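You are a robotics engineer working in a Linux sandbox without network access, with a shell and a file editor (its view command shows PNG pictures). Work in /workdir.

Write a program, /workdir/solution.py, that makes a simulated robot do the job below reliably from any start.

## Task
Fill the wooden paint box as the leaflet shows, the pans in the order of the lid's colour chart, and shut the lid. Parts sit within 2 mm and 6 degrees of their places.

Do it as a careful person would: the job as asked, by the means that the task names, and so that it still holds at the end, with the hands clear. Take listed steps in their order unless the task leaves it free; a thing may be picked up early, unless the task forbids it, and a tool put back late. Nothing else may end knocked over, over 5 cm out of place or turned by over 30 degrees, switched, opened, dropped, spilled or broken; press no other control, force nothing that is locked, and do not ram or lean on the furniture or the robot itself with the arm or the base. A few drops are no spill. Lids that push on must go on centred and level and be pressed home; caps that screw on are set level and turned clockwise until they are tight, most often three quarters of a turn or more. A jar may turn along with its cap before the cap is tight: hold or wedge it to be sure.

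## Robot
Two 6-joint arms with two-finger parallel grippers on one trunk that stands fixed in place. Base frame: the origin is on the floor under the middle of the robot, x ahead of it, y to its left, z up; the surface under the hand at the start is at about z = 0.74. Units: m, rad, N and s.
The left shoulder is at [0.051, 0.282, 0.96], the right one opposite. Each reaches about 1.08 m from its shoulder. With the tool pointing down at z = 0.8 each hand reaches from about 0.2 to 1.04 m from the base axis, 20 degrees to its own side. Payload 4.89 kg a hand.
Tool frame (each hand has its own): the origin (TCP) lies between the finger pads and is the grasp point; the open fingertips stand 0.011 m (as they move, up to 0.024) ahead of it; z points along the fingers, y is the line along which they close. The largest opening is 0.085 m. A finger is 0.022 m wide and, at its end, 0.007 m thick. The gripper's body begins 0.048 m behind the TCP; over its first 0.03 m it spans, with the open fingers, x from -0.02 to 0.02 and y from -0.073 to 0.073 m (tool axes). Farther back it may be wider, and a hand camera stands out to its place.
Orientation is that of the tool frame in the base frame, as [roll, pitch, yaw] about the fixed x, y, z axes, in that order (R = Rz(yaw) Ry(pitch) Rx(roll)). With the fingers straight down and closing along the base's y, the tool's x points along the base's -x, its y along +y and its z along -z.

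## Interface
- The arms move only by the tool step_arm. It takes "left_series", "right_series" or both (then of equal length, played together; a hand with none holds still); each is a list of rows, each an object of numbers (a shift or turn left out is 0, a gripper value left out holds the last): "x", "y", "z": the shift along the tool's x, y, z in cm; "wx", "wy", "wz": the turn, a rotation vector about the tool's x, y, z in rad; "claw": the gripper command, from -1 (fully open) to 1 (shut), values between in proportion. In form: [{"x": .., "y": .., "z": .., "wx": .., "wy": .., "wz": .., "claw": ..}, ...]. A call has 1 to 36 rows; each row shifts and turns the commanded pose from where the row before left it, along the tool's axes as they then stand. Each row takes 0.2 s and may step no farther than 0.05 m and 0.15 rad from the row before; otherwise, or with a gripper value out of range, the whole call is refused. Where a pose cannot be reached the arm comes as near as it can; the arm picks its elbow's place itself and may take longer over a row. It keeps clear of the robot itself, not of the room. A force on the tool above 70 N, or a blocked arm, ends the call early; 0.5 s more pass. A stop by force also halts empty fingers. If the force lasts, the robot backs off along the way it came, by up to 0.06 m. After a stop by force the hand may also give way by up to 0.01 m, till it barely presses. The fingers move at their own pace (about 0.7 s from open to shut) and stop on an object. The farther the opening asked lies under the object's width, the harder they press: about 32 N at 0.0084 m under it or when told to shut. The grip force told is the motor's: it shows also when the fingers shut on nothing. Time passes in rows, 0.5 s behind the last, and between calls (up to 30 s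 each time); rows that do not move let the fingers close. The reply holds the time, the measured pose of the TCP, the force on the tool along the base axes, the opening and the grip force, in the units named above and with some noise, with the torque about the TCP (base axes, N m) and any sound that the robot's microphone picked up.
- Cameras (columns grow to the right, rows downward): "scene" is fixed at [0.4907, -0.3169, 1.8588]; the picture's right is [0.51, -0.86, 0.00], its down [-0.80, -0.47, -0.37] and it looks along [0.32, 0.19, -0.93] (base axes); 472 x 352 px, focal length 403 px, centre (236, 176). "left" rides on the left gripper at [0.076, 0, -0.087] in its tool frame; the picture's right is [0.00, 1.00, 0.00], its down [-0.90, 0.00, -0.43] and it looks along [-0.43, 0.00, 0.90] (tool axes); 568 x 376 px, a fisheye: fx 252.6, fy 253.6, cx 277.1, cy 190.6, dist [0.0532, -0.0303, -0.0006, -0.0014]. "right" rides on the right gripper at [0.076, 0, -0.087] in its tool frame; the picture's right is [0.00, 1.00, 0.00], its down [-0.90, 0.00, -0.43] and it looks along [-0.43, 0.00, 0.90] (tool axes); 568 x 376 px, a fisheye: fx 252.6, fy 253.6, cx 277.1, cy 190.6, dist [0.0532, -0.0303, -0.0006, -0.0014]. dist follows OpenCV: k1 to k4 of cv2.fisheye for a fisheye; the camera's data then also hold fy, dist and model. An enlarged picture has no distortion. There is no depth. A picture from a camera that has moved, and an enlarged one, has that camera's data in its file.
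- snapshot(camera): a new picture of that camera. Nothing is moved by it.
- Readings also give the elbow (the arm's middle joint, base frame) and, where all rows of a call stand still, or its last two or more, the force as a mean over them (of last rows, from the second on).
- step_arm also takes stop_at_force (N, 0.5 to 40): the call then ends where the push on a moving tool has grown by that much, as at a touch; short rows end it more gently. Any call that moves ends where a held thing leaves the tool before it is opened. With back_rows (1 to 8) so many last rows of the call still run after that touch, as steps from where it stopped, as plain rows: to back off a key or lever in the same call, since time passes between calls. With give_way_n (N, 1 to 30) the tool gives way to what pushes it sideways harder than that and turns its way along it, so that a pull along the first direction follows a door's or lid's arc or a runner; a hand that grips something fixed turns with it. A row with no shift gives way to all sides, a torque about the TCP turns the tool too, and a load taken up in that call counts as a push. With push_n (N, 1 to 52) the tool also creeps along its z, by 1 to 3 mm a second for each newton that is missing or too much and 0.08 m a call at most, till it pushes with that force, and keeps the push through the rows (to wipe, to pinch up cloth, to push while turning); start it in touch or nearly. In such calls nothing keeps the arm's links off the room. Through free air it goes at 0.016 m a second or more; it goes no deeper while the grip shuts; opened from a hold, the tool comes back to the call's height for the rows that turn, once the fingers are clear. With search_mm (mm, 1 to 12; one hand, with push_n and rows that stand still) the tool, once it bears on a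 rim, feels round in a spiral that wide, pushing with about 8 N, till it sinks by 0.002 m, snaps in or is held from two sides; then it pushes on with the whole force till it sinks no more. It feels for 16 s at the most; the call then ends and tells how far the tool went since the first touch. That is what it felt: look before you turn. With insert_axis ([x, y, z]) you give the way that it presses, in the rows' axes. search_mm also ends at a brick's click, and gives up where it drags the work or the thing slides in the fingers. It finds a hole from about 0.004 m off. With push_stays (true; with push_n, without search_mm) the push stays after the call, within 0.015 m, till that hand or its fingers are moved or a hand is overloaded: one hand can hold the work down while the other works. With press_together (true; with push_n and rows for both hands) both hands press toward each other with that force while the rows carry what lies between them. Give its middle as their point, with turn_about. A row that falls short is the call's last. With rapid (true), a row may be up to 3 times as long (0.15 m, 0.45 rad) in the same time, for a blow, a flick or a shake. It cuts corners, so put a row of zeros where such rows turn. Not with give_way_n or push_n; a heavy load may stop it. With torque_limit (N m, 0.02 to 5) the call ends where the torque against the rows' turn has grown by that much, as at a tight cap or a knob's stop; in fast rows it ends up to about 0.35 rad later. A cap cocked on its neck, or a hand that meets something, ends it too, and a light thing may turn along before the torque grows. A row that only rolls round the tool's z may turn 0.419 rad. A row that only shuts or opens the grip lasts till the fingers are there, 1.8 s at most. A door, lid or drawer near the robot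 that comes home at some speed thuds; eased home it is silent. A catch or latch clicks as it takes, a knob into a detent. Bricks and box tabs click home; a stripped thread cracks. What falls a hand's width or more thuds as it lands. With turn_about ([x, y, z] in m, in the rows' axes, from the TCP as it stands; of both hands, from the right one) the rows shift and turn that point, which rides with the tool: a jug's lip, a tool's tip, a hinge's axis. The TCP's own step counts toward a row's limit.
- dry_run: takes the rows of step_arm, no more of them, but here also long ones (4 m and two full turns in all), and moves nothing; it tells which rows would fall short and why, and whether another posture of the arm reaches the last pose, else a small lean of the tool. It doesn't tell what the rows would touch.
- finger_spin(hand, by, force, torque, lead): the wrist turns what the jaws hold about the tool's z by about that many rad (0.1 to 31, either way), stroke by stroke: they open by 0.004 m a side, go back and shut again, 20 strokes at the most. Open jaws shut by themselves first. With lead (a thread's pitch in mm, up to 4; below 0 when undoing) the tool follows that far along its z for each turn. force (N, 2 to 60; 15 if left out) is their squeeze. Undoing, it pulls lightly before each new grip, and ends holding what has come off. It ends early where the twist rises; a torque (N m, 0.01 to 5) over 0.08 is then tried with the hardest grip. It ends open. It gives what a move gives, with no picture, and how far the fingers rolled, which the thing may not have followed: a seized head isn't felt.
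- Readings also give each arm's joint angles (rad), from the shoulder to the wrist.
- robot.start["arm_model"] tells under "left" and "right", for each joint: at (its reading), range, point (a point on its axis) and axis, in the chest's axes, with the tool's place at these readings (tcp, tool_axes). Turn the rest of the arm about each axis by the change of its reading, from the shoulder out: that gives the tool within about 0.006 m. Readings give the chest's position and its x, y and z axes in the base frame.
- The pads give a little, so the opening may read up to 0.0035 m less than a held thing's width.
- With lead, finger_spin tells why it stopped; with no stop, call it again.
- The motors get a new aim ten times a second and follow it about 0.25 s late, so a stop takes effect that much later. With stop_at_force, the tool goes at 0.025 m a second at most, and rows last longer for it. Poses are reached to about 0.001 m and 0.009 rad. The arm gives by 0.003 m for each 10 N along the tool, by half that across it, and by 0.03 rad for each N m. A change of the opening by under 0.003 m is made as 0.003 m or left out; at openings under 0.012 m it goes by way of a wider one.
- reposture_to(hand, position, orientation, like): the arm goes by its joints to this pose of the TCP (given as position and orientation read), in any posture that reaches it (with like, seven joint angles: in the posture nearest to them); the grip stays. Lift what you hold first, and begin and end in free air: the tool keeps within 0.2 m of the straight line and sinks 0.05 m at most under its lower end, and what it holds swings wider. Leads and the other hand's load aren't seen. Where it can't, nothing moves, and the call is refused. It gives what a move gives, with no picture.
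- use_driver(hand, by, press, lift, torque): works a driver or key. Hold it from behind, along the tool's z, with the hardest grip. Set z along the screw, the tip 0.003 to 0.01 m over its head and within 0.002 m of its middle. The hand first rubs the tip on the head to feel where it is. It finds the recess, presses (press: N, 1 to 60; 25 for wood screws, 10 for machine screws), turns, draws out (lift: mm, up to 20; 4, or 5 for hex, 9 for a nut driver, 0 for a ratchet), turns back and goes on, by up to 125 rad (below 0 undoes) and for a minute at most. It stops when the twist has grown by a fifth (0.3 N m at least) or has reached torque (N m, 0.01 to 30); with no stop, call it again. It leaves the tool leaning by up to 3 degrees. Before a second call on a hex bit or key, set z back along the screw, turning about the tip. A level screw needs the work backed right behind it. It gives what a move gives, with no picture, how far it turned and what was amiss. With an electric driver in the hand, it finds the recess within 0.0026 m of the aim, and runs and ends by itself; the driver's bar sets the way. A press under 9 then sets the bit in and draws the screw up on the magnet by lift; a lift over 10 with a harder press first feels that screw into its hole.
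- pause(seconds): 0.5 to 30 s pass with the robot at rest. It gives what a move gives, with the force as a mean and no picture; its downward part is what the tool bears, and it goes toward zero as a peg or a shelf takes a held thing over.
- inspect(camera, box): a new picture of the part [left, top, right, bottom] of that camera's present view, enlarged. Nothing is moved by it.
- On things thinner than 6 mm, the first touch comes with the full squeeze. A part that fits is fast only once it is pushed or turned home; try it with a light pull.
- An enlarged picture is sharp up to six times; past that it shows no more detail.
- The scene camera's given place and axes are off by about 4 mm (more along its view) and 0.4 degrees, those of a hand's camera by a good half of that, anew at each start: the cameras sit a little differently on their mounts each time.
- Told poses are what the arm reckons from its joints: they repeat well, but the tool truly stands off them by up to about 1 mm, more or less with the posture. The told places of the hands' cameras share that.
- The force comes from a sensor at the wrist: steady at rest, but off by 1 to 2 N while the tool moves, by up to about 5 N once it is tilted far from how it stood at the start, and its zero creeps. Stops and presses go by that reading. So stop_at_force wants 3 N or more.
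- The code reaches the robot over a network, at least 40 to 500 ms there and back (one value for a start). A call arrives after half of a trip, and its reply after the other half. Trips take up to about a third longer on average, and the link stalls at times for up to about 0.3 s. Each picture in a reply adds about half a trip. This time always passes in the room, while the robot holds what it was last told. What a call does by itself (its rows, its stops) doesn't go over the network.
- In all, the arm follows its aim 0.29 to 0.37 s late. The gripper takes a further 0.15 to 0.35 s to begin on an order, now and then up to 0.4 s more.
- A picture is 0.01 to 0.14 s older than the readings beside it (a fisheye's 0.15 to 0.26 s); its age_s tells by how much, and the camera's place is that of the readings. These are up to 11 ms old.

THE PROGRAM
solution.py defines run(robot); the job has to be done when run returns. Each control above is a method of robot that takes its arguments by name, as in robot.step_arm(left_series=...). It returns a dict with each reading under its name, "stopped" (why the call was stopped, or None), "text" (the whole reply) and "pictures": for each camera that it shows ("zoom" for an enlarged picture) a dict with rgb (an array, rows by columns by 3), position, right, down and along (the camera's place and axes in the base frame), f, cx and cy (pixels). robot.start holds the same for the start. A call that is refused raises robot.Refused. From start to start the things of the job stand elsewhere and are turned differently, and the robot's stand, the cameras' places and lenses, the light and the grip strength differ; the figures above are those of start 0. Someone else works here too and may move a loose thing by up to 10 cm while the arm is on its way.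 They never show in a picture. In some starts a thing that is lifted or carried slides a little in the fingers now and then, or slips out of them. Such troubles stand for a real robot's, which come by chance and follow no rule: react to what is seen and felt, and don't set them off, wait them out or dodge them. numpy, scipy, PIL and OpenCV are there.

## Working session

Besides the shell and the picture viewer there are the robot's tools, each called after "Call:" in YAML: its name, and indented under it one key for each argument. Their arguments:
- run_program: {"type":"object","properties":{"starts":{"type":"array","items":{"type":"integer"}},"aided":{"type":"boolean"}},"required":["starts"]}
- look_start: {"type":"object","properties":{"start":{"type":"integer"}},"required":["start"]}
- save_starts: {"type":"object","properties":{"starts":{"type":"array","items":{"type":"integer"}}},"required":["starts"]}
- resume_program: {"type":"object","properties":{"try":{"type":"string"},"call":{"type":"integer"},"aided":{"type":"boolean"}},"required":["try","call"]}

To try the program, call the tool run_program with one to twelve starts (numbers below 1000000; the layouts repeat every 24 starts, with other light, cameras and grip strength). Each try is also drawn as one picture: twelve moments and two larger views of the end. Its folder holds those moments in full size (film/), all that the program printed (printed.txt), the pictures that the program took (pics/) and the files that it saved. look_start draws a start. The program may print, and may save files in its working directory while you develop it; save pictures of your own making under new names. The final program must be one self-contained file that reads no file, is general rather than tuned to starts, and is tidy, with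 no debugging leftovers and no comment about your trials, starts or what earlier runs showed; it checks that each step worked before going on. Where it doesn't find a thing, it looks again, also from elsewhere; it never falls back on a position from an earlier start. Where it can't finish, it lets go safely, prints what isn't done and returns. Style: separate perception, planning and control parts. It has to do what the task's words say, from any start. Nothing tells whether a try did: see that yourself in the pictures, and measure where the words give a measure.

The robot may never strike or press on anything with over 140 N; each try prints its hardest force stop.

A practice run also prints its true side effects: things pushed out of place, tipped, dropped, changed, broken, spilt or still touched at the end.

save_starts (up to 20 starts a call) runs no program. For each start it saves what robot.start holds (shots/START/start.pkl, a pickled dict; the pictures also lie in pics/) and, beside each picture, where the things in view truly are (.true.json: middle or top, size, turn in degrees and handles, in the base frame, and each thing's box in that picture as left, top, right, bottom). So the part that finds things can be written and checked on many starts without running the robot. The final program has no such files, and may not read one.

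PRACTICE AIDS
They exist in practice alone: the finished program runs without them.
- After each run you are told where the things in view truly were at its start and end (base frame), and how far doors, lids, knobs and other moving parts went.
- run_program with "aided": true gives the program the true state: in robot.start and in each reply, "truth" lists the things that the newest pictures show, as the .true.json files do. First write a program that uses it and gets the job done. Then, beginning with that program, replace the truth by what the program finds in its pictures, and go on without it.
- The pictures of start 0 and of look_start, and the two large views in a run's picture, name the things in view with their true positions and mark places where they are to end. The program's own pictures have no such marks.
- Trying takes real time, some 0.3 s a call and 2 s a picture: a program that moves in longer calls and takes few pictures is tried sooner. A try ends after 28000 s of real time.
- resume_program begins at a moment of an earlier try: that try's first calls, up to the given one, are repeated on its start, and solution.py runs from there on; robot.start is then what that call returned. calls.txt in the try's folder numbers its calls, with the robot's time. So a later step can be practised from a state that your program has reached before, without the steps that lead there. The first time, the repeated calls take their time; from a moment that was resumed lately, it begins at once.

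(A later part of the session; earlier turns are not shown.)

```bash
cd /workdir; cat src/a_common.py src/b_shapes.py
```

```text
"""Fills a wooden paint box as its leaflet shows, and shuts the lid.

The leaflet's steps: the back row of pans, the front row, the wax block and the
water cup, the brush (tip toward the wax block's end), the lid.

Sections: geometry, the shapes of things, perception, planning, control, the job.
Lengths are in metres, angles in radians, and a pose is a 4 x 4 matrix.
"""
import copy
import functools
import heapq
import itertools
from collections import namedtuple
from dataclasses import dataclass, field, replace

import cv2
import numpy as np
from scipy import fft
from scipy.ndimage import gaussian_filter1d
from scipy.optimize import linear_sum_assignment
from scipy.spatial.transform import Rotation

# ----------------------------------------------------------------------------
# Geometry
# ----------------------------------------------------------------------------

MM = 1e-3
DEG = np.pi / 180
X, Y, Z = np.eye(3)


def shift(x=0.0, y=0.0, z=0.0):
    pose = np.eye(4)
    pose[:3, 3] = x, y, z
    return pose


def turn(vector):
    pose = np.eye(4)
    pose[:3, :3] = cv2.Rodrigues(np.asarray(vector, float))[0]
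    return pose


def frame(axes, origin):
    pose = np.eye(4)
    pose[:3, :3], pose[:3, 3] = axes, origin
    return pose


def inverse(pose):
    return frame(pose[:3, :3].T, -pose[:3, :3].T @ pose[:3, 3])


def apply(pose, points):
    return np.asarray(points) @ pose[:3, :3].T + pose[:3, 3]


def place(pose):
    return pose[..., :3, 3]


def heading(pose):
    return np.arctan2(pose[1, 0], pose[0, 0])


def turn_vector(pose):
    return Rotation.from_matrix(pose[:3, :3]).as_rotvec()


def length(vectors):
    return np.linalg.norm(vectors, axis=-1)


def unit(vectors):
    return vectors / (length(vectors)[..., None] + 1e-12)


def wrap(angle, period=2 * np.pi):
    return (angle + period / 2) % period - period / 2


def leans(*degrees):
    """Turns that tip the vertical by each of these angles to eight sides, after the one that doesn't."""
    ways = np.arange(8) * np.pi / 4
    return [0 * Z] + [angle * DEG * np.array([np.cos(way), np.sin(way), 0]) for angle in degrees for way in ways]


class Block(namedtuple("Block", "pose half")):
    """A cuboid: the pose of its middle and its half sizes."""

    @classmethod
    def spanning(cls, xs, ys, zs):
        ends = np.array([xs, ys, zs], float)
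        return cls(shift(*ends.mean(axis=1)), np.abs(ends[:, 1] - ends[:, 0]) / 2)

    def moved(self, pose):
        return Block(pose @ self.pose, self.half)

    def grown(self, margin):
        return Block(self.pose, self.half + margin)

    def corners(self):
        return apply(self.pose, np.array(list(itertools.product((-1, 1), repeat=3))) * self.half)

    def distance(self, points):
        """Distance of points from the surface, below zero inside."""
        beyond = np.abs((points - place(self.pose)) @ self.pose[:3, :3]) - self.half
        return length(np.maximum(beyond, 0)) + np.minimum(beyond.max(axis=-1), 0)

    def hides(self, eye, points):
        """Tells for each point whether the block lies between it and the eye."""
        start = (eye - place(self.pose)) @ self.pose[:3, :3]
        ray = (points - eye) @ self.pose[:3, :3] + 1e-12
        low, high = (-self.half - start) / ray, (self.half - start) / ray
        enter, leave = np.minimum(low, high).max(axis=-1), np.maximum(low, high).min(axis=-1)
        return (enter < leave) & (enter < 1) & (leave > 0)


# ----------------------------------------------------------------------------
# The shapes of things
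# ----------------------------------------------------------------------------

TABLE = 0.74
SIDES = {"left": 1, "right": -1}
DOWN = np.diag([-1.0, 1.0, -1.0, 1.0])
WIDE_OPEN = 0.085

# A part's frame lies at its middle. In its well it has the axes of the box, and
# the fingers hold it across its y. The period is the turn that leaves it the same.
Kind = namedtuple("Kind", "name size well_depth grip_depth period righted", defaults=[None])
PAN = Kind("pan", (26 * MM, 38 * MM, 16 * MM), 7 * MM, 8 * MM, np.pi)
WAX = Kind("wax block", (42 * MM, 24 * MM, 14 * MM), 5 * MM, 8 * MM, np.pi)
CUP = Kind("water cup", (44 * MM, 44 * MM, 22 * MM), 12 * MM, 9 * MM, 0.0)
BRUSH = Kind("brush", (170 * MM, 14 * MM, 14 * MM), 4 * MM, 11 * MM, 2 * np.pi)
KINDS = (PAN, WAX, CUP, BRUSH)


def tipped(kind, *axes):
    """A part that has tipped over counts as a kind of its own, which is righted by turning its x up."""
    return kind._replace(size=tuple(kind.size[axis] for axis in axes), period=np.pi, righted=kind)


def righted_frame(kind):
    """The frame that a tipped part has once it is righted, within the one that it has now."""
    return turn(np.pi / 2 * Y) @ turn(np.pi / 2 * Z * (kind.size[1] != kind.righted.size[1]))


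TIPPED = {PAN: [tipped(PAN, 2, 1, 0), tipped(PAN, 2, 0, 1), tipped(tipped(PAN, 2, 1, 0), 2, 1, 0)],
          WAX: [tipped(WAX, 2, 0, 1), tipped(WAX, 2, 1, 0)], CUP: [], BRUSH: []}

PAINTS = {
    "yellow": (235, 185, 25), "orange": (230, 115, 35), "red": (195, 38, 42),
    "pink": (230, 100, 155), "purple": (100, 48, 145), "blue": (35, 65, 170),
    "teal": (30, 155, 150), "green": (65, 145, 48), "brown": (115, 68, 40),
    "black": (34, 34, 36),
}

# The box's frame lies at the middle of its top face, with y toward the hinge.
BOX = Block.spanning((-0.1175, 0.1175), (-0.085, 0.085), (-0.022, 0))
BOX_TOP = TABLE + 0.022
LID = Block.spanning((-0.1175, 0.1175), (-0.085, 0.085), (0, 0.0165))
LID_OPEN, LID_UPRIGHT, LID_FORWARD, LID_SINKING = 125 * DEG, 82 * DEG, 74 * DEG, 50 * DEG
CHART_DEPTH = 0.0125
PAN_WELLS = [((-92 + 31 * i) * MM, y) for y in (48 * MM, -14 * MM) for i in range(5)]
OTHER_WELLS = {WAX: (83 * MM, -14 * MM), CUP: (83 * MM, 46 * MM), BRUSH: (0.0, -62 * MM)}

# The leaflet's frame lies on the table, at the middle of the sheet's lower edge,
# with x toward its back.
SHEET_WIDTH, SHEET_HEIGHT, SHEET_SLOPE, LEAFLET_DEPTH = 0.42, 0.297, 62 * DEG, 0.2


def lid_pose(box, angle):
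    hinge = BOX.half[1]
    return box @ shift(y=hinge) @ turn(-angle * X) @ shift(y=-hinge)


def leaflet_blocks(leaflet):
    across = (-SHEET_WIDTH / 2, SHEET_WIDTH / 2)
    sheet = Block.spanning((0, SHEET_HEIGHT), across, (-0.06, 0)).moved(turn(-SHEET_SLOPE * Y))
    stand = Block.spanning((0.08, LEAFLET_DEPTH), across, (0, 0.14))
    return [sheet.moved(leaflet), stand.moved(leaflet)]


def part_block(kind, pose):
    return Block(pose, np.array(kind.size) / 2)


def nearest_alike(kind, pose, like):
    """Of the poses in which a part looks the same, the one that is turned most like another."""
    angle = heading(inverse(pose) @ like)
    return pose @ turn((angle - wrap(angle, kind.period) if kind.period else angle) * Z)


def lies_flat(kind, pose):
    """Tells whether a part at this pose stands level on the table."""
    return abs(place(pose)[2] - TABLE - kind.size[2] / 2) < 4 * MM and pose[2, 2] > np.cos(8 * DEG)


def is_level(pose):
    return pose[2, 2] > np.cos(0.5 * DEG)


def settled(kind, pose):
    """The pose set on the table or on the box, if a part stands nearly so at it."""
    drops = place(pose)[2] - kind.size[2] / 2 - np.array([TABLE, BOX_TOP])
    return shift(z=-drops[np.abs(drops) < 3 * MM].sum()) @ pose if is_level(pose) else pose


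def tip_reach(width):
    """How far the fingertips stand ahead of the TCP at this opening."""
    return np.sqrt(0.0571 ** 2 - (width / 2 - 0.0055) ** 2) - 0.0325


def hand_blocks(width):
    """The gripper at this opening, in the tool's frame; the last block is its camera."""
    def span(*ends):
        return Block.spanning(*np.array(ends) * MM)

    def link(start, end, half_width):
        start, end = np.r_[0, start] * MM, np.r_[0, end] * MM
        along = unit(end - start)
        axes = np.column_stack([X, along, np.cross(X, along)])
        half = np.array([half_width * MM, length(end - start) / 2 + 4 * MM, 6.5 * MM])
        return Block(frame(axes, (start + end) / 2), half)

    gap, tip = width / 2 / MM, tip_reach(width) / MM
    knuckle_y, knuckle_z = min(56 + 0.3 * gap, 65), -63 - 0.5 * gap
    blocks = []
    for s in (-1, 1):
        blocks += [
            span((-7.5, 7.5), (s * gap, s * (gap + 6.5)), (tip - 4, tip)),
            span((-11, 11), (s * gap, s * (gap + 6.5)), (tip - 37.5, tip - 3.5)),
            span((-7.5, 7.5), (s * (gap + 6.5), s * (gap + 13)), (tip - 37.5, tip - 6)),
            link((s * (gap + 6), tip - 44), (s * (gap + 25), tip - 50), 15),
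            link((s * (gap + 25), tip - 50), (s * knuckle_y, knuckle_z), 14),
            link((s * (gap + 7), tip - 44), (s * 13, -78), 19.5),
        ]
    body = span((-35, 35), (-15, 15), (-150, -101))
    return blocks + [body.moved(turn(Z * angle * DEG)) for angle in (0, 45, 90, 135)] + [
        span((-15, 15), (-20, 20), (-70, -48)),
        span((-15, 15), (-41, 41), (-101, -70)),
        span((-55, -30), (-20, 20), (-120, -82)),
        Block(shift(0.081, 0, -0.099) @ turn(-25.5 * DEG * Y), np.full(3, 0.017)),
    ]


@dataclass(eq=False)
class Part:
    """seat: its pose in the box's frame; misses: the arms and tool poses with which taking it has failed."""
    name: str
    kind: Kind
    seat: np.ndarray
    last_seen: np.ndarray
    pose: np.ndarray = None
    seated: bool = False
    misses: list = field(default_factory=list)

    def ways_to_lie(self):
        """Its kind when it stands upright, and those when it has tipped over."""
        upright = next(kind for kind in KINDS if kind.name == self.kind.name)
        return [upright] + TIPPED[upright]

    def sits(self, pose, tolerance):
        """Tells whether a pose in the box's frame, if there is one, is as good as the part's seat."""
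        if pose is None or self.kind.righted:
            return False
        off = inverse(self.seat) @ nearest_alike(self.kind, pose, self.seat)
        return length(place(off) / [1, 1, 1.5]) < tolerance and length(turn_vector(off)) < 5 * DEG


@dataclass
class World:
    """What is known of the room. A loose part that has not been found has no pose."""
    front: float
    back: float
    right: float
    leaflet: np.ndarray
    box: np.ndarray
    lid: float = LID_OPEN
    parts: list = field(default_factory=list)

    def lid_block(self):
        return LID.moved(lid_pose(self.box, self.lid))

    def tall_blocks(self):
        return [self.lid_block()] + leaflet_blocks(self.leaflet)

    def part_blocks(self, without=None):
        return [part_block(part.kind, self.box @ part.seat if part.seated else part.pose)
                for part in self.parts
                if (without is None or part.name != without.name) and (part.seated or part.pose is not None)]

    def blockers(self):
        """What may hide a part that lies on the table."""
        return self.tall_blocks() + [BOX.moved(shift(z=MM) @ self.box)]

    def note(self, sightings):
        """Takes over where the loose parts show, unless a sighting is likely a mistake.

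        A part is never moved far from where it is known to be, and a pan on its face looks like the wax block.
        """
        loose = {part.name: part for part in self.parts if not part.seated}
        for sighting in sightings:
            part, spot = loose.get(sighting.name), place(sighting.pose)
            if part is None or part.pose is not None and (part.kind is WAX or length(place(part.pose) - spot) > 0.11):
                continue
            for other in loose.values():
                if other.pose is not None and length(place(other.pose) - spot) < 0.015:
                    other.pose = None
            part.kind, part.pose, part.last_seen = sighting.kind, sighting.pose, spot
```

```bash
cd /workdir; cat src/d_planning.py
```

```text
# ----------------------------------------------------------------------------
# Planning
# ----------------------------------------------------------------------------

# --- The arms ---

UPPER_ARM, FOREARM, WRIST_ASIDE, WRIST_AHEAD, WRIST_TO_TCP = 0.425, 0.392, 0.134, 0.1, 0.242
LEAST_BEND, MOST_BEND, MOST_ROLL = 0.2, 2.65, 2.95

# bend: the elbow's angle; roll: the last joint's; links: the middles of balls that cover forearm and wrist.
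Posture = namedtuple("Posture", "reached bend roll links")
LINK_RADIUS = 0.047


def shoulder(side):
    return np.array([0.06, 0.42 * SIDES[side], 0.96])


def parked(side):
    return shift(0.4, 0.42 * SIDES[side], 1.0) @ DOWN


def outward(side, point):
    """The level direction from an arm's base to a point."""
    return unit((point - shoulder(side)) * [1, 1, 0])


def posture(side, tools):
    """How an arm stands, elbow up and wrist outward, at each of the tool's poses."""
    pointing = tools[:, :3, 2]
    wrist = place(tools) - WRIST_TO_TCP * pointing
    x, y, _ = (wrist - shoulder(side)).T
    bearing = np.arctan2(y, x) + SIDES[side] * np.arcsin(np.minimum(WRIST_ASIDE / np.hypot(x, y), 1))
    leftward = np.column_stack([-np.sin(bearing), np.cos(bearing), 0 * bearing])
    ahead = unit(np.cross(pointing, leftward))
    aside = SIDES[side] * leftward
    corner = wrist - WRIST_AHEAD * ahead
    end = corner + WRIST_ASIDE * aside
    span = length(end - shoulder(side))
    bend = np.arccos(np.clip((span ** 2 - UPPER_ARM ** 2 - FOREARM ** 2) / (2 * UPPER_ARM * FOREARM), -1, 1))
    rise = np.arctan2(FOREARM * np.sin(bend), UPPER_ARM + FOREARM * np.cos(bend))[:, None]
    straight = unit(end - shoulder(side))
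    elbow = shoulder(side) + UPPER_ARM * (np.cos(rise) * straight + np.sin(rise) * np.cross(straight, leftward))
    roll = np.arctan2((tools[:, :3, 1] * ahead).sum(axis=1), -(tools[:, :3, 0] * ahead).sum(axis=1))
    rods = [(elbow, end, 12), (end + 0.025 * aside, corner, 6), (corner - 0.025 * ahead, wrist, 5),
            (wrist - 0.02 * pointing, wrist + 0.07 * pointing, 4)]
    links = np.concatenate([np.linspace(a, b, count, axis=1) for a, b, count in rods], axis=1)
    return Posture((bend > LEAST_BEND) & (bend < MOST_BEND) & (np.abs(roll) < MOST_ROLL), bend, roll, links)


def stance(side, tool):
    """A tool's pose as place, spin about the vertical and lean; these interpolate within the joints' limits."""
    pointing = tool[:3, 2]
    lean = unit(np.cross(-Z, pointing)) * np.arccos(np.clip(-pointing[2], -1, 1))
    x, y, _ = outward(side, place(tool))
    straight = np.arctan2(y, x) + 0.2 * SIDES[side]
    spin = straight + wrap(heading(turn(-lean) @ tool @ DOWN) - straight)
    if abs(spin - straight) > 2 and (spin - straight) * posture(side, tool[None]).roll[0] > 0:
        spin -= np.sign(spin - straight) * 2 * np.pi
    return np.r_[place(tool), spin, lean[:2]]


def tools_at(stances):
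    leans = Rotation.from_rotvec(np.column_stack([stances[:, 4:], np.zeros(len(stances))]))
    tools = np.tile(np.eye(4), (len(stances), 1, 1))
    tools[:, :3, :3] = (leans * Rotation.from_rotvec(stances[:, 3:4] * Z)).as_matrix() @ DOWN[:3, :3]
    tools[:, :3, 3] = stances[:, :3]
    return tools


def between(start, end, step, turn_step):
    """The tool's poses after the first stance up to the second, no farther apart than the steps."""
    way = end - start
    count = int(max(length(way[:3]) / step, (abs(way[3]) + length(way[4:])) / turn_step)) + 1
    return tools_at(np.linspace(start, end, count + 1)[1:])


def surface_points(block, spacing):
    """Points along the edges of a block."""
    steps = [np.linspace(-1, 1, int(2 * half / spacing) + 2) for half in block.half]
    grid = np.array(list(itertools.product(*steps)))
    return apply(block.pose, grid[(np.abs(grid) == 1).sum(axis=1) >= 2] * block.half)


@functools.lru_cache(maxsize=None)
def hand_points(millimetres):
    return np.vstack([surface_points(block, 9 * MM if place(block.pose)[2] > -0.015 else 25 * MM)
                      for block in hand_blocks(millimetres * MM)])


# --- Free space ---

class Space:
    """The room that one arm has while the other one is parked."""

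    FAR = 0.04
    LOW_GAP, TALL_GAP = 1.5 * MM, 4 * MM
    LOW_TRANSIT, TALL_TRANSIT = 12 * MM, 22 * MM

    def __init__(self, world, side, without=None, lid=True):
        self.side, self.box, self.front = side, world.box, world.front
        other = -SIDES[side]
        self.low = world.part_blocks(without) + [
            BOX.moved(shift(z=-MM) @ world.box), Block.spanning((0, 2), (-2, 2), (0, TABLE - MM))]
        self.tall = world.tall_blocks()[0 if lid else 1:] + [
            Block.spanning((world.back - 0.01, 3), (-2, 2), (0, 2)),
            Block.spanning((0, 2), (-2, world.right + 0.01), (0, 2)),
            Block.spanning((-0.2, 0.47), (0.33 * other, 0.62 * other), (0.96, 1.4))]

    def gaps(self, tools, width, load=None):
        """The arm's posture, and the least distance from low and from tall things, at each pose."""
        arm = posture(self.side, tools)
        points = hand_points(round(width / MM))
        if load is not None:
            points = np.vstack([points, surface_points(load, 12 * MM)])
        cloud = points @ tools[:, :3, :3].transpose(0, 2, 1) + place(tools)[:, None]

        def nearest(blocks):
            gap = np.full(len(tools), self.FAR)
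            for block in blocks:
                extent = np.abs(block.pose[:3, :3]) @ block.half + self.FAR
                close = np.nonzero(block.distance(place(tools)) < 0.19)[0]
                rows, columns = np.nonzero((np.abs(cloud[close] - place(block.pose)) < extent).all(axis=-1))
                np.minimum.at(gap, close[rows], block.distance(cloud[close[rows], columns]))
            return gap

        links = [block.distance(arm.links) for block in self.tall] + [arm.links[..., 2] - BOX_TOP]
        return arm, nearest(self.low), np.minimum(nearest(self.tall), np.min(links, axis=(0, 2)) - LINK_RADIUS)

    def cost(self, tools, width, load=None):
        """How awkward these poses are for the arm; infinite if it can't take them all."""
        tools = np.array(tools)
        if not posture(self.side, tools).reached.all():
            return np.inf
        arm, low, tall = self.gaps(tools, width, load)
        if low.min() < self.LOW_GAP or tall.min() < self.TALL_GAP:
            return np.inf
        return 25 * max(0.6 - arm.bend.min(), 0) ** 2 + 80 * max(0.02 - tall.min(), 0) + 0.1 * np.abs(arm.roll).max()

    def just_allows(self, tools, width):
        """Tells whether the arm can take these poses, if with less room to spare than a plan leaves."""
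        arm, low, tall = self.gaps(np.array(tools), width)
        return arm.bend.min() > LEAST_BEND / 2 and low.min() > -0.5 * MM and tall.min() > MM

    def waypoints(self, start, goal):
        """Stances that a route may pass: round the box, and near and above both of its ends."""
        ends = np.array([start, goal])
        places = [apply(self.box, [x, y, 0]) for x in (-0.24, 0, 0.24) for y in (-0.14, -0.02, 0.13, 0.31)]
        places += [end[:3] - back * outward(self.side, end[:3]) for end in ends for back in (0, 0.12, 0.25)]
        places = np.unique([(max(x, self.front + inset), y, 0) for x, y, _ in places for inset in (0.04, 0.09)], axis=0)
        found = [start, goal]
        for end, tool in zip(ends, tools_at(ends)):
            found += [end + np.r_[move, 0, 0, 0] for move in (0.03 * Z, -0.05 * tool[:3, 2], -0.12 * tool[:3, 2])]
            found += [end + np.r_[s * 0.07 * self.box[:3, i], 0, 0, 0] for i in (0, 1) for s in (-1, 1)]
        for point, height in itertools.product(places, (0.83, 1.0)):
            share = length(point[:2] - start[:2]) / (length(point[:2] - ends[:, :2]).sum() + 1e-9)
            away = np.cross(outward(self.side, point), Z)[:2]
            for spin in {round(start[3] + part * (goal[3] - start[3]), 1) for part in (share, round(share))}:
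                options = np.array([np.r_[point[:2], height, spin, lean * away] for lean in (0, 0.25, 0.5)])
                found += list(options[posture(self.side, tools_at(options)).bend > 0.55][:1])
        return np.array(found)

    def route(self, start, goal, width, load=None):
        """The poses of a clear way from start to goal, a narrow one if need be; None if there is none."""
        return self.route_with(1.0, start, goal, width, load) or self.route_with(0.45, start, goal, width, load)

    def route_with(self, share, start, goal, width, load):
        """A way that leaves this share of the usual room. A load keeps low, and away from the table's edge."""
        nodes = self.waypoints(stance(self.side, start), stance(self.side, goal))
        _, low_ends, tall_ends = self.gaps(np.array([start, goal]), width, load)

        def roomy(tools):
            arm, low, tall = self.gaps(tools, width, load)
            ease = 0.15 * length(place(tools)[:, None] - np.array([place(start), place(goal)])) - 2 * MM
            return ((arm.bend > 0.8 * LEAST_BEND) & (arm.bend < MOST_BEND) & (np.abs(arm.roll) < MOST_ROLL + 0.05)
                    & (low >= np.minimum((low_ends + ease).min(axis=1), share * self.LOW_TRANSIT))
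                    & (tall >= np.minimum((tall_ends + ease).min(axis=1), share * self.TALL_TRANSIT)))

        nodes = np.vstack([nodes[:2], nodes[2:][roomy(tools_at(nodes[2:]))]])
        apart = nodes[:, None] - nodes
        costs = length(apart[..., :3]) + 0.03 * length(apart[..., 3:]) + 0.01
        if load is not None:
            brink = np.interp(nodes[:, 0] - self.front, (0.02, 0.04, 0.09), (TABLE, 0.1, 0))
            fall = np.maximum(nodes[:, 2] - 0.85, 0) + brink
            costs *= 1 + 12 * np.maximum(fall[:, None], fall)
        came_from, queue = {}, [(0.0, 0.0, 0, 0)]
        while queue and 1 not in came_from:
            _, spent, node, parent = heapq.heappop(queue)
            if node in came_from or not all(roomy(between(nodes[parent], nodes[node], step, 9 * step)).all()
                                            for step in (0.06, 0.015)):
                continue
            came_from[node] = parent
            for other in set(range(len(nodes))) - set(came_from):
                total = spent + costs[node, other]
                heapq.heappush(queue, (total + costs[other, 1], total, other, node))
        if 1 not in came_from:
            return None
        poses, node = [], 1
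        while node:
            leg = list(between(nodes[came_from[node]], nodes[node], 0.04 if load is None else 0.025, 0.14))
            poses, node = leg + leg[-1:] + poses, came_from[node]
        return poses


# --- Grasps ---

PAD_CORNER, PAD_FLAT = 5 * MM, 6 * MM
STAND_OFF, HOVER, MOST_DROP = 0.045, 0.014, 0.003

# tool: its pose in the part's frame; width: the part's between the pads; opening: the fingers' on the way in;
# righting: whether the part is given a quarter turn before it is put down.
Grasp = namedtuple("Grasp", "tool width opening cost righting", defaults=[False])
# spot: where on the table the part is put down for a new grasp; None if it goes into its well.
Transfer = namedtuple("Transfer", "side grasp seat spot cost")


class Hold(namedtuple("Hold", "part grasp pose eye tool")):
    """A part in the fingers: its pose as it was seen from the eye, and the tool's as they shut on it."""

    def in_hand(self, rise=0.0):
        """The part's pose in the tool's frame, if things show to this arm so much higher than they are."""
        sight = self.eye - place(self.pose)
        off = inverse(self.tool) @ shift(*sight * rise / sight[2]) @ self.pose @ self.grasp.tool
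        return shift(*place(off) * [1, 0, 1]) @ turn(turn_vector(off) * Y) @ inverse(self.grasp.tool)


def make_grasp(kind, spin, tilt, depth, play, cost=0.0):
    """A grasp from above; the tool is spun about the part's z and tilted about the line between the pads."""
    long, wide, high = kind.size
    width = wide if kind is CUP else wide * abs(np.cos(spin)) + long * abs(np.sin(spin))
    pivot = high / 2 - depth + PAD_CORNER + PAD_FLAT * abs(np.sin(tilt))
    tool = shift(z=pivot) @ turn(spin * Z) @ turn(-tilt * Y) @ DOWN @ shift(z=PAD_CORNER - tip_reach(width))
    return Grasp(tool, width, width + 2 * play, cost + (tilt / (18 * DEG)) ** 2)


def holds(kind, depth):
    """How deep the fingers go, with how much play, and at what cost: the usual way and those for tight places."""
    return [(depth, 6 * MM, 0), (depth, 3 * MM, 1.2), (8.5 * MM if kind is BRUSH else 5.5 * MM, 3 * MM, 4)]


@functools.lru_cache(maxsize=None)
def seating_grasps(kind):
    """The grasps with which a part goes into its well, the handiest first."""
    spins = range(0, 360, 15 if kind is CUP else 180)
    return sorted((make_grasp(kind, spin * DEG, tilt * DEG, *hold) for spin in spins for tilt in range(-35, 36, 5)
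                   for hold in holds(kind, kind.grip_depth)), key=lambda grasp: grasp.cost)


@functools.lru_cache(maxsize=None)
def fetching_grasps(kind):
    """The grasps with which a part can be fetched out of an awkward place, the handiest first."""
    grasps = []
    for spin in range(0, 360, {BRUSH: 180, CUP: 15}.get(kind, 5)):
        skew = 0 if kind is CUP else abs(wrap(spin, 90))
        tilts = (0, 10, 20, 30, 38, 45, 50) if spin % 15 == 0 else (45, 50)
        grasps += [make_grasp(kind, spin * DEG, tilt * DEG, depth, play, cost + 3 * (skew > 0) + skew / 10)
                   for tilt in {*tilts, *np.negative(tilts)} for depth, play, cost in holds(kind, 11 * MM)]
    return sorted(grasps, key=lambda grasp: grasp.cost)


@functools.lru_cache(maxsize=None)
def righting_grasps(kind):
    """The grasps that take a tipped part slantwise over the edge between its top and the side that is to be up."""
    grasps = []
    slants = [(0, -45), (0, -50), (0, -55), (180, 45), (180, 40), (180, 35)]
    for (spin, tilt), (depth, play, cost) in itertools.product(slants, holds(kind, 12 * MM)[:2]):
        grasp = make_grasp(kind, spin * DEG, tilt * DEG, depth, play)
        aside = kind.size[0] / 2 - 11 * MM + PAD_CORNER + PAD_FLAT * np.cos(tilt * DEG)
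        cost += abs(abs(tilt) - 45) / 20
        grasps.append(grasp._replace(tool=shift(aside) @ grasp.tool, cost=cost, righting=True))
    return sorted(grasps, key=lambda grasp: grasp.cost)


def as_put_down(kind, grasp):
    """The kind that a part so held is of when it is put down, and the grasp in its frame then."""
    if not grasp.righting:
        return kind, grasp
    return kind.righted, grasp._replace(tool=inverse(righted_frame(kind)) @ grasp.tool, righting=False)


def approach(tool):
    """The poses on the way in to a grasp, from where the hand looks at the part."""
    return [tool @ shift(z=-back) for back in np.linspace(STAND_OFF, 0, 4)]


def lift(tool, kind, pose):
    """The poses on the way out with a part; out of a well it goes straight up."""
    up = shift(z=kind.well_depth + 0.012 if place(pose)[2] > BOX_TOP - 0.005 else 0.004) @ tool
    return [up @ shift(z=-back) for back in np.linspace(0, 0.04, 3)]


def descent(tool, height):
    """The poses on the way down to where a part of this height may be let go."""
    return [shift(z=up) @ tool for up in np.linspace(height + HOVER, MOST_DROP, 3)]


def pick_cost(space, kind, pose, grasp):
    tool = pose @ grasp.tool
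    cost = space.cost(approach(tool), grasp.opening)
    if cost < np.inf:
        cost = max(cost, space.cost(lift(tool, kind, pose), grasp.width))
    return cost


def release_opening(width):
    return width + 7 * MM


def put_cost(space, kind, target, grasp):
    return space.cost(descent(target @ grasp.tool, kind.size[2]), release_opening(grasp.width))


def seats(part):
    """The poses in the box's frame that all put a part rightly into its well."""
    step = part.kind.period or 15 * DEG
    return [part.seat @ turn(angle * Z) for angle in np.arange(0, 2 * np.pi - 1e-6, step)]


class Seating:
    """Tells for one part which seat suits a grasp best."""

    def __init__(self, world, part):
        self.kind, self.box, self.seats, self.costs = part.kind, world.box, seats(part), {}
        self.spaces = {side: Space(world, side, part) for side in SIDES}

    def cost(self, side, grasp, seat):
        key = side, (np.round(seat @ grasp.tool, 4) + 0.0).tobytes()
        if key not in self.costs:
            self.costs[key] = put_cost(self.spaces[side], self.kind, self.box @ seat, grasp)
        return self.costs[key]

    def transfer(self, side, grasp):
        seat = min(self.seats, key=lambda seat: self.cost(side, grasp, seat))
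        return Transfer(side, grasp, seat, None, grasp.cost + self.cost(side, grasp, seat))


def mere_pick(side, grasp):
    return Transfer(side, grasp, None, None, grasp.cost)


def best_pick(world, part, pose, grasps, complete=mere_pick, most=np.inf):
    """The cheapest transfer that begins with one of the grasps at this pose; None if none costs less than most.

    complete makes a transfer of an arm and a grasp.
    """
    spaces, best = {side: Space(world, side, part) for side in SIDES}, None
    for grasp, side in itertools.product(grasps, SIDES):
        if grasp.cost >= most:
            break
        across = (pose @ grasp.tool)[:3, 0]
        cost = 2 * sum(arm == side and tool[:3, 0] @ across > 0.95 for arm, tool in part.misses)
        cost += pick_cost(spaces[side], part.kind, pose, grasp)
        if cost + grasp.cost < most:
            transfer = complete(side, grasp)
            if cost + transfer.cost < most:
                best, most = transfer._replace(cost=cost + transfer.cost), cost + transfer.cost
    return best


def plan_seating(world, part):
    """How one arm can take a part from where it lies straight into its well; None if neither can."""
    return best_pick(world, part, part.pose, seating_grasps(part.kind), Seating(world, part).transfer)


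def free_spots(world, part, near):
    """Places on the table with room all round for a part while the lid is open, the handiest first."""
    room = max(part.kind.size[:2]) / 2 + (0.05 if part.kind.righted else 0.035)
    spots = np.array([(x, y, TABLE + part.kind.size[2] / 2) for x in np.arange(world.front + 0.03 + room, 0.9, 0.03)
                      for y in np.arange(max(world.right + 0.28, -0.45), 0.42, 0.03)])
    opened = replace(world, lid=LID_OPEN)
    for block in world.part_blocks(part) + [BOX.moved(world.box)]:
        spots = spots[block.distance(spots) > room]
    for block in opened.tall_blocks():
        spots = spots[np.minimum(block.distance(spots), block.distance(spots + 0.15 * Z)) > room + 0.04]
    return spots[np.argsort(length(spots - near) + 0.7 * length(spots - place(world.box)) + spots[:, 0])]


def plan_spot(world, part, side, grasp, pose):
    """Where on the table an arm can put a part that is now at this pose, to be seated or righted from there."""
    opened, space, fresh = replace(world, lid=LID_OPEN), Space(world, side, part), replace(part, misses=[])
    opened.parts = [other for other in world.parts if other.name != part.name]
    if part.kind.righted:
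        grasps, complete = righting_grasps(part.kind), mere_pick
    else:
        grasps, complete = seating_grasps(part.kind), Seating(opened, fresh).transfer
    most = 2 + min(complete(arm, each).cost for arm in SIDES for each in grasps)
    for spot in free_spots(world, part, place(pose))[:150]:
        choices = []
        for angle in np.arange(-6, 6) * 30 * DEG:
            target = shift(*spot) @ turn((heading(pose) + angle) * Z)
            spin = stance(side, target @ grasp.tool)[3] - stance(side, pose @ grasp.tool)[3]
            choices.append((put_cost(space, part.kind, target, grasp) + 0.1 * abs(spin), target))
        for cost, target in sorted(choices, key=lambda choice: choice[0])[:1 if part.kind is CUP else None]:
            if cost < 2 and best_pick(opened, fresh, target, grasps, complete, most):
                return target
    return None


def plan_fetch(world, part, grasps):
    """How one arm can take a part, with one of the grasps, to a handier place on the table; None if neither can."""
    fetch = best_pick(world, part, part.pose, grasps)
    if fetch is None:
        return None
    kind, grasp = as_put_down(part.kind, fetch.grasp)
    pose = part.pose @ fetch.grasp.tool @ inverse(grasp.tool)
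    spot = plan_spot(world, replace(part, kind=kind), fetch.side, grasp, pose)
    return None if spot is None else fetch._replace(spot=spot)


def plan_transfer(world, part):
    """The next move for a part, or None; only one that lies level goes into its well, with the lid wide open."""
    if part.kind.righted:
        onward = plan_fetch(world, part, righting_grasps(part.kind))
    else:
        onward = world.lid > LID_OPEN - 10 * DEG and is_level(part.pose) and plan_seating(world, part)
    return onward or plan_fetch(world, part, fetching_grasps(part.kind))


def lid_for(world, part):
    """The angle at which the lid has to stand so that a part can be taken handily; None if none helps."""
    best, most = None, np.inf
    for angle, trouble in ((LID_OPEN, 0), (LID_UPRIGHT, 8), (LID_FORWARD, 14)):
        transfer = plan_transfer(replace(world, lid=angle), part) if trouble < most else None
        if transfer and transfer.cost + trouble < most:
            best, most = angle, transfer.cost + trouble
    return best


def roomier_moves(world, part):
    """Short level moves that take a part away from the things around it and past them, the best first."""
    def crowding(move):
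        return sum(1 / (abs(block.distance(place(part.pose) + move)) + 5 * MM) ** 2 for block in others)

    others = world.part_blocks(part) + world.tall_blocks() + [BOX.moved(world.box)]
    body = surface_points(part_block(part.kind, part.pose).grown(-2 * MM), 8 * MM)[:, None]
    moves = [apply(turn((heading(part.pose) + way * DEG) * Z), 0.03 * X) for way in range(0, 360, 90)]
    return [move for move in sorted(moves, key=crowding)
            if all(block.distance(body + np.linspace(0.2 * move, move, 5)).min() > 0 for block in others)]


def plan_drag(world, part):
    """An arm, the pose at which its shut fingertips touch a hemmed-in part's top, and the move that frees it."""
    top = apply(part.pose, part.kind.size[2] / 2 * Z)
    for move, lean, ahead in itertools.product(roomier_moves(world, part), leans(15, 30, 45), (-4, -2, 0, 2)):
        spot = shift(*top + ahead * MM * unit(move)) @ turn(heading(part.pose) * Z) @ turn(lean)
        for quarters, side in itertools.product(range(4), SIDES):
            tool = spot @ turn(quarters * np.pi / 2 * Z) @ DOWN @ shift(z=-tip_reach(0))
            if Space(world, side, part).cost([*approach(tool), shift(*move) @ tool], 0) < 4:
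                return side, tool, move
    return None


# --- The lid ---

LID_BITE, LID_PLAY = 10 * MM, 10 * MM

Swing = namedtuple("Swing", "side tools widths")


def cage(box, angle, along, lean, tilt, flipped):
    """The tool's pose and opening that take the lid's free edge loosely between the fingers.

    lean tips the tool about the hinge's direction, tilt about the line between its pads.
    """
    slant = angle - np.pi / 2 + lean
    edge = apply(lid_pose(np.eye(4), angle), [(along, -LID.half[1], z) for z in (0, 2 * LID.half[2])])
    axes = turn(lean * X)
    across, up = axes[:3, 1], axes[:3, 2]
    level = (edge @ up).min() - LID_BITE - 0.7 * LID_PLAY * abs(np.tan(slant))
    cuts = np.r_[edge @ across, edge @ across - (edge @ up - level) * np.tan(slant)]
    width = np.ptp(cuts) + LID_PLAY
    height = level + PAD_CORNER + PAD_FLAT * abs(np.sin(tilt))
    pivot = along * X + (cuts.min() + cuts.max()) / 2 * across + height * up
    hold = turn(-tilt * Y) @ turn(flipped * np.pi * Z) @ DOWN @ shift(z=PAD_CORNER - tip_reach(min(width, WIDE_OPEN)))
    return box @ shift(*pivot) @ axes @ hold, width


def swing_for(world, side, angles, *hold):
    """A swing of the lid through these angles with one hold on it, and its cost."""
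    tools, widths = zip(*(cage(world.box, angle, *hold) for angle in angles))
    swing = Swing(side, [tools[0] @ shift(z=-STAND_OFF), *tools, tools[-1] @ shift(z=-STAND_OFF)],
                  [widths[0], *widths, widths[-1]])
    if max(widths) > WIDE_OPEN or not posture(side, np.array(swing.tools)).reached.all():
        return swing, np.inf
    space, cost = Space(world, side, lid=False), 0.0
    for tool, width, angle in zip(swing.tools, swing.widths, [angles[0], *angles, angles[-1]]):
        lid, points = LID.moved(lid_pose(world.box, angle)), hand_points(round(width / MM))
        body = apply(tool, points[points[:, 2] < -0.03])
        if lid.distance(body).min() < 8 * MM or lid.distance(posture(side, tool[None]).links).min() < 0.06:
            return swing, np.inf
        cost = max(cost, space.cost([tool], width))
    return swing, cost


def plan_swings(world, goal):
    """Ways to lead the lid to an angle, the best first. Near shut the fingers have to let it go."""
    found = []
    goal = min(goal + np.sign(goal - world.lid) * LID_PLAY / (4 * LID.half[1]), LID_OPEN)
    for side, along, lean, tilt, flipped in itertools.product(
            SIDES, (-0.085, -0.045, 0.045, 0.085), np.arange(-20, 31, 10) * DEG, np.arange(-30, 31, 15) * DEG, (0, 1)):
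        last = max(goal, 45 * DEG - lean, 20 * DEG)
        hold = along, lean, tilt, flipped
        ends = [cage(world.box, angle, *hold)[0] for angle in (world.lid, last)]
        if last <= max(goal, LID_SINKING) and posture(side, np.array(ends)).reached.all():
            cost = swing_for(world, side, np.linspace(world.lid, last, 5), *hold)[1]
            slant = max(world.lid, last) - np.pi / 2 + lean
            cost += (tilt / (18 * DEG)) ** 2 + (slant / (35 * DEG)) ** 2 + 3 * (last - goal) + 5 * abs(along)
            found.append((cost, side, last, hold))
    for cost, side, last, hold in sorted(found):
        if cost < np.inf:
            angles = np.linspace(world.lid, last, 2 + int(abs(world.lid - last) / (2.5 * DEG)))
            swing, cost = swing_for(world, side, angles, *hold)
            if cost < np.inf:
                yield swing


# --- Places to look from, and to press at ---

def survey_poses(side, leaflet):
    """Poses high above the table from which an arm's camera takes in its half of it."""
    depths = [(0.58, 0.0), (0.76, 0.1), (0.88, 0.35)]
    outer, inner = {"left": (0.32, 0.06), "right": (-0.42, -0.18)}[side]
    tools = [shift(x, y, 0.99) @ turn(-tilt * Y) @ DOWN
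             for y, way in ((outer, depths), (inner, depths[::-1])) for x, tilt in way]
    return [tool for tool in tools if leaflet is None or leaflet_blocks(leaflet)[0].distance(place(tool)) > 0.06]


def table_cells(world):
    """Places all over the table at which the top of a loose part may be."""
    cells = np.array([(x, y, TABLE + 0.016) for x in np.arange(world.front + 0.03, world.back - 0.1, 0.02)
                      for y in np.arange(max(world.right + 0.05, -0.7), 0.6, 0.02)])
    for block in [BOX.moved(world.box), *leaflet_blocks(world.leaflet)]:
        cells = cells[block.distance(cells) > 0.025]
    return cells


def aimed_poses(point, distance):
    """Poses of the tool that point at a spot from this distance, and how far each leans."""
    stances = np.array([np.r_[point, spin * DEG, lean[:2]] for lean in leans(15, 30, 45) for spin in range(0, 360, 45)])
    return tools_at(stances) @ shift(z=-distance), length(stances[:, 4:])


def handiest(world, tools, costs, width, arms):
    """Those of the poses that an arm can take, each with that arm; arms tells where each tool is now."""
    found = []
    for side, now in arms.items():
        arm, roll = posture(side, tools), posture(side, now[None]).roll
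        total = (costs + 25 * np.maximum(0.6 - arm.bend, 0) ** 2 + 0.15 * np.abs(arm.roll - roll)
                 + 1.5 * length(place(tools) - place(now)))
        found += [(total[i], side, i) for i in np.nonzero(arm.reached & (total < np.inf))[0]]
    for _, side, i in sorted(found):
        _, low, tall = Space(world, side).gaps(tools[i:i + 1], width)
        if min(low[0], tall[0]) > 0.02:
            yield side, tools[i]


def plan_looks(world, points, arms, facing=Z):
    """Arms and poses from which a hand's camera sees points on a face turned that way, the best first."""
    middle = points.mean(axis=0)
    tools, slants = (np.concatenate(column) for column in zip(*(aimed_poses(middle, far) for far in (0.12, 0.22))))
    eyes = place(tools @ hand_blocks(WIDE_OPEN)[-1].pose)
    squarely = unit(eyes - middle) @ facing
    costs = (slants / (25 * DEG)) ** 2 + 8 * (1 - squarely) + 5 * length(eyes - middle)
    for block in world.tall_blocks():
        costs[block.hides(eyes[:, None], points).any(axis=1) | (squarely < 0.58)] = np.inf
    return handiest(world, tools, costs, WIDE_OPEN, arms)


def plan_presses(world, point, arms):
    """Arms and poses from which the shut fingertips go straight down onto a point, the best first."""
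    tools, slants = aimed_poses(point + 0.03 * Z, tip_reach(0))
    return handiest(world, tools, (slants / (20 * DEG)) ** 2, 0, arms)


def lowest_point(tool, width):
    return apply(tool, hand_points(round(width / MM)))[:, 2].min()
```

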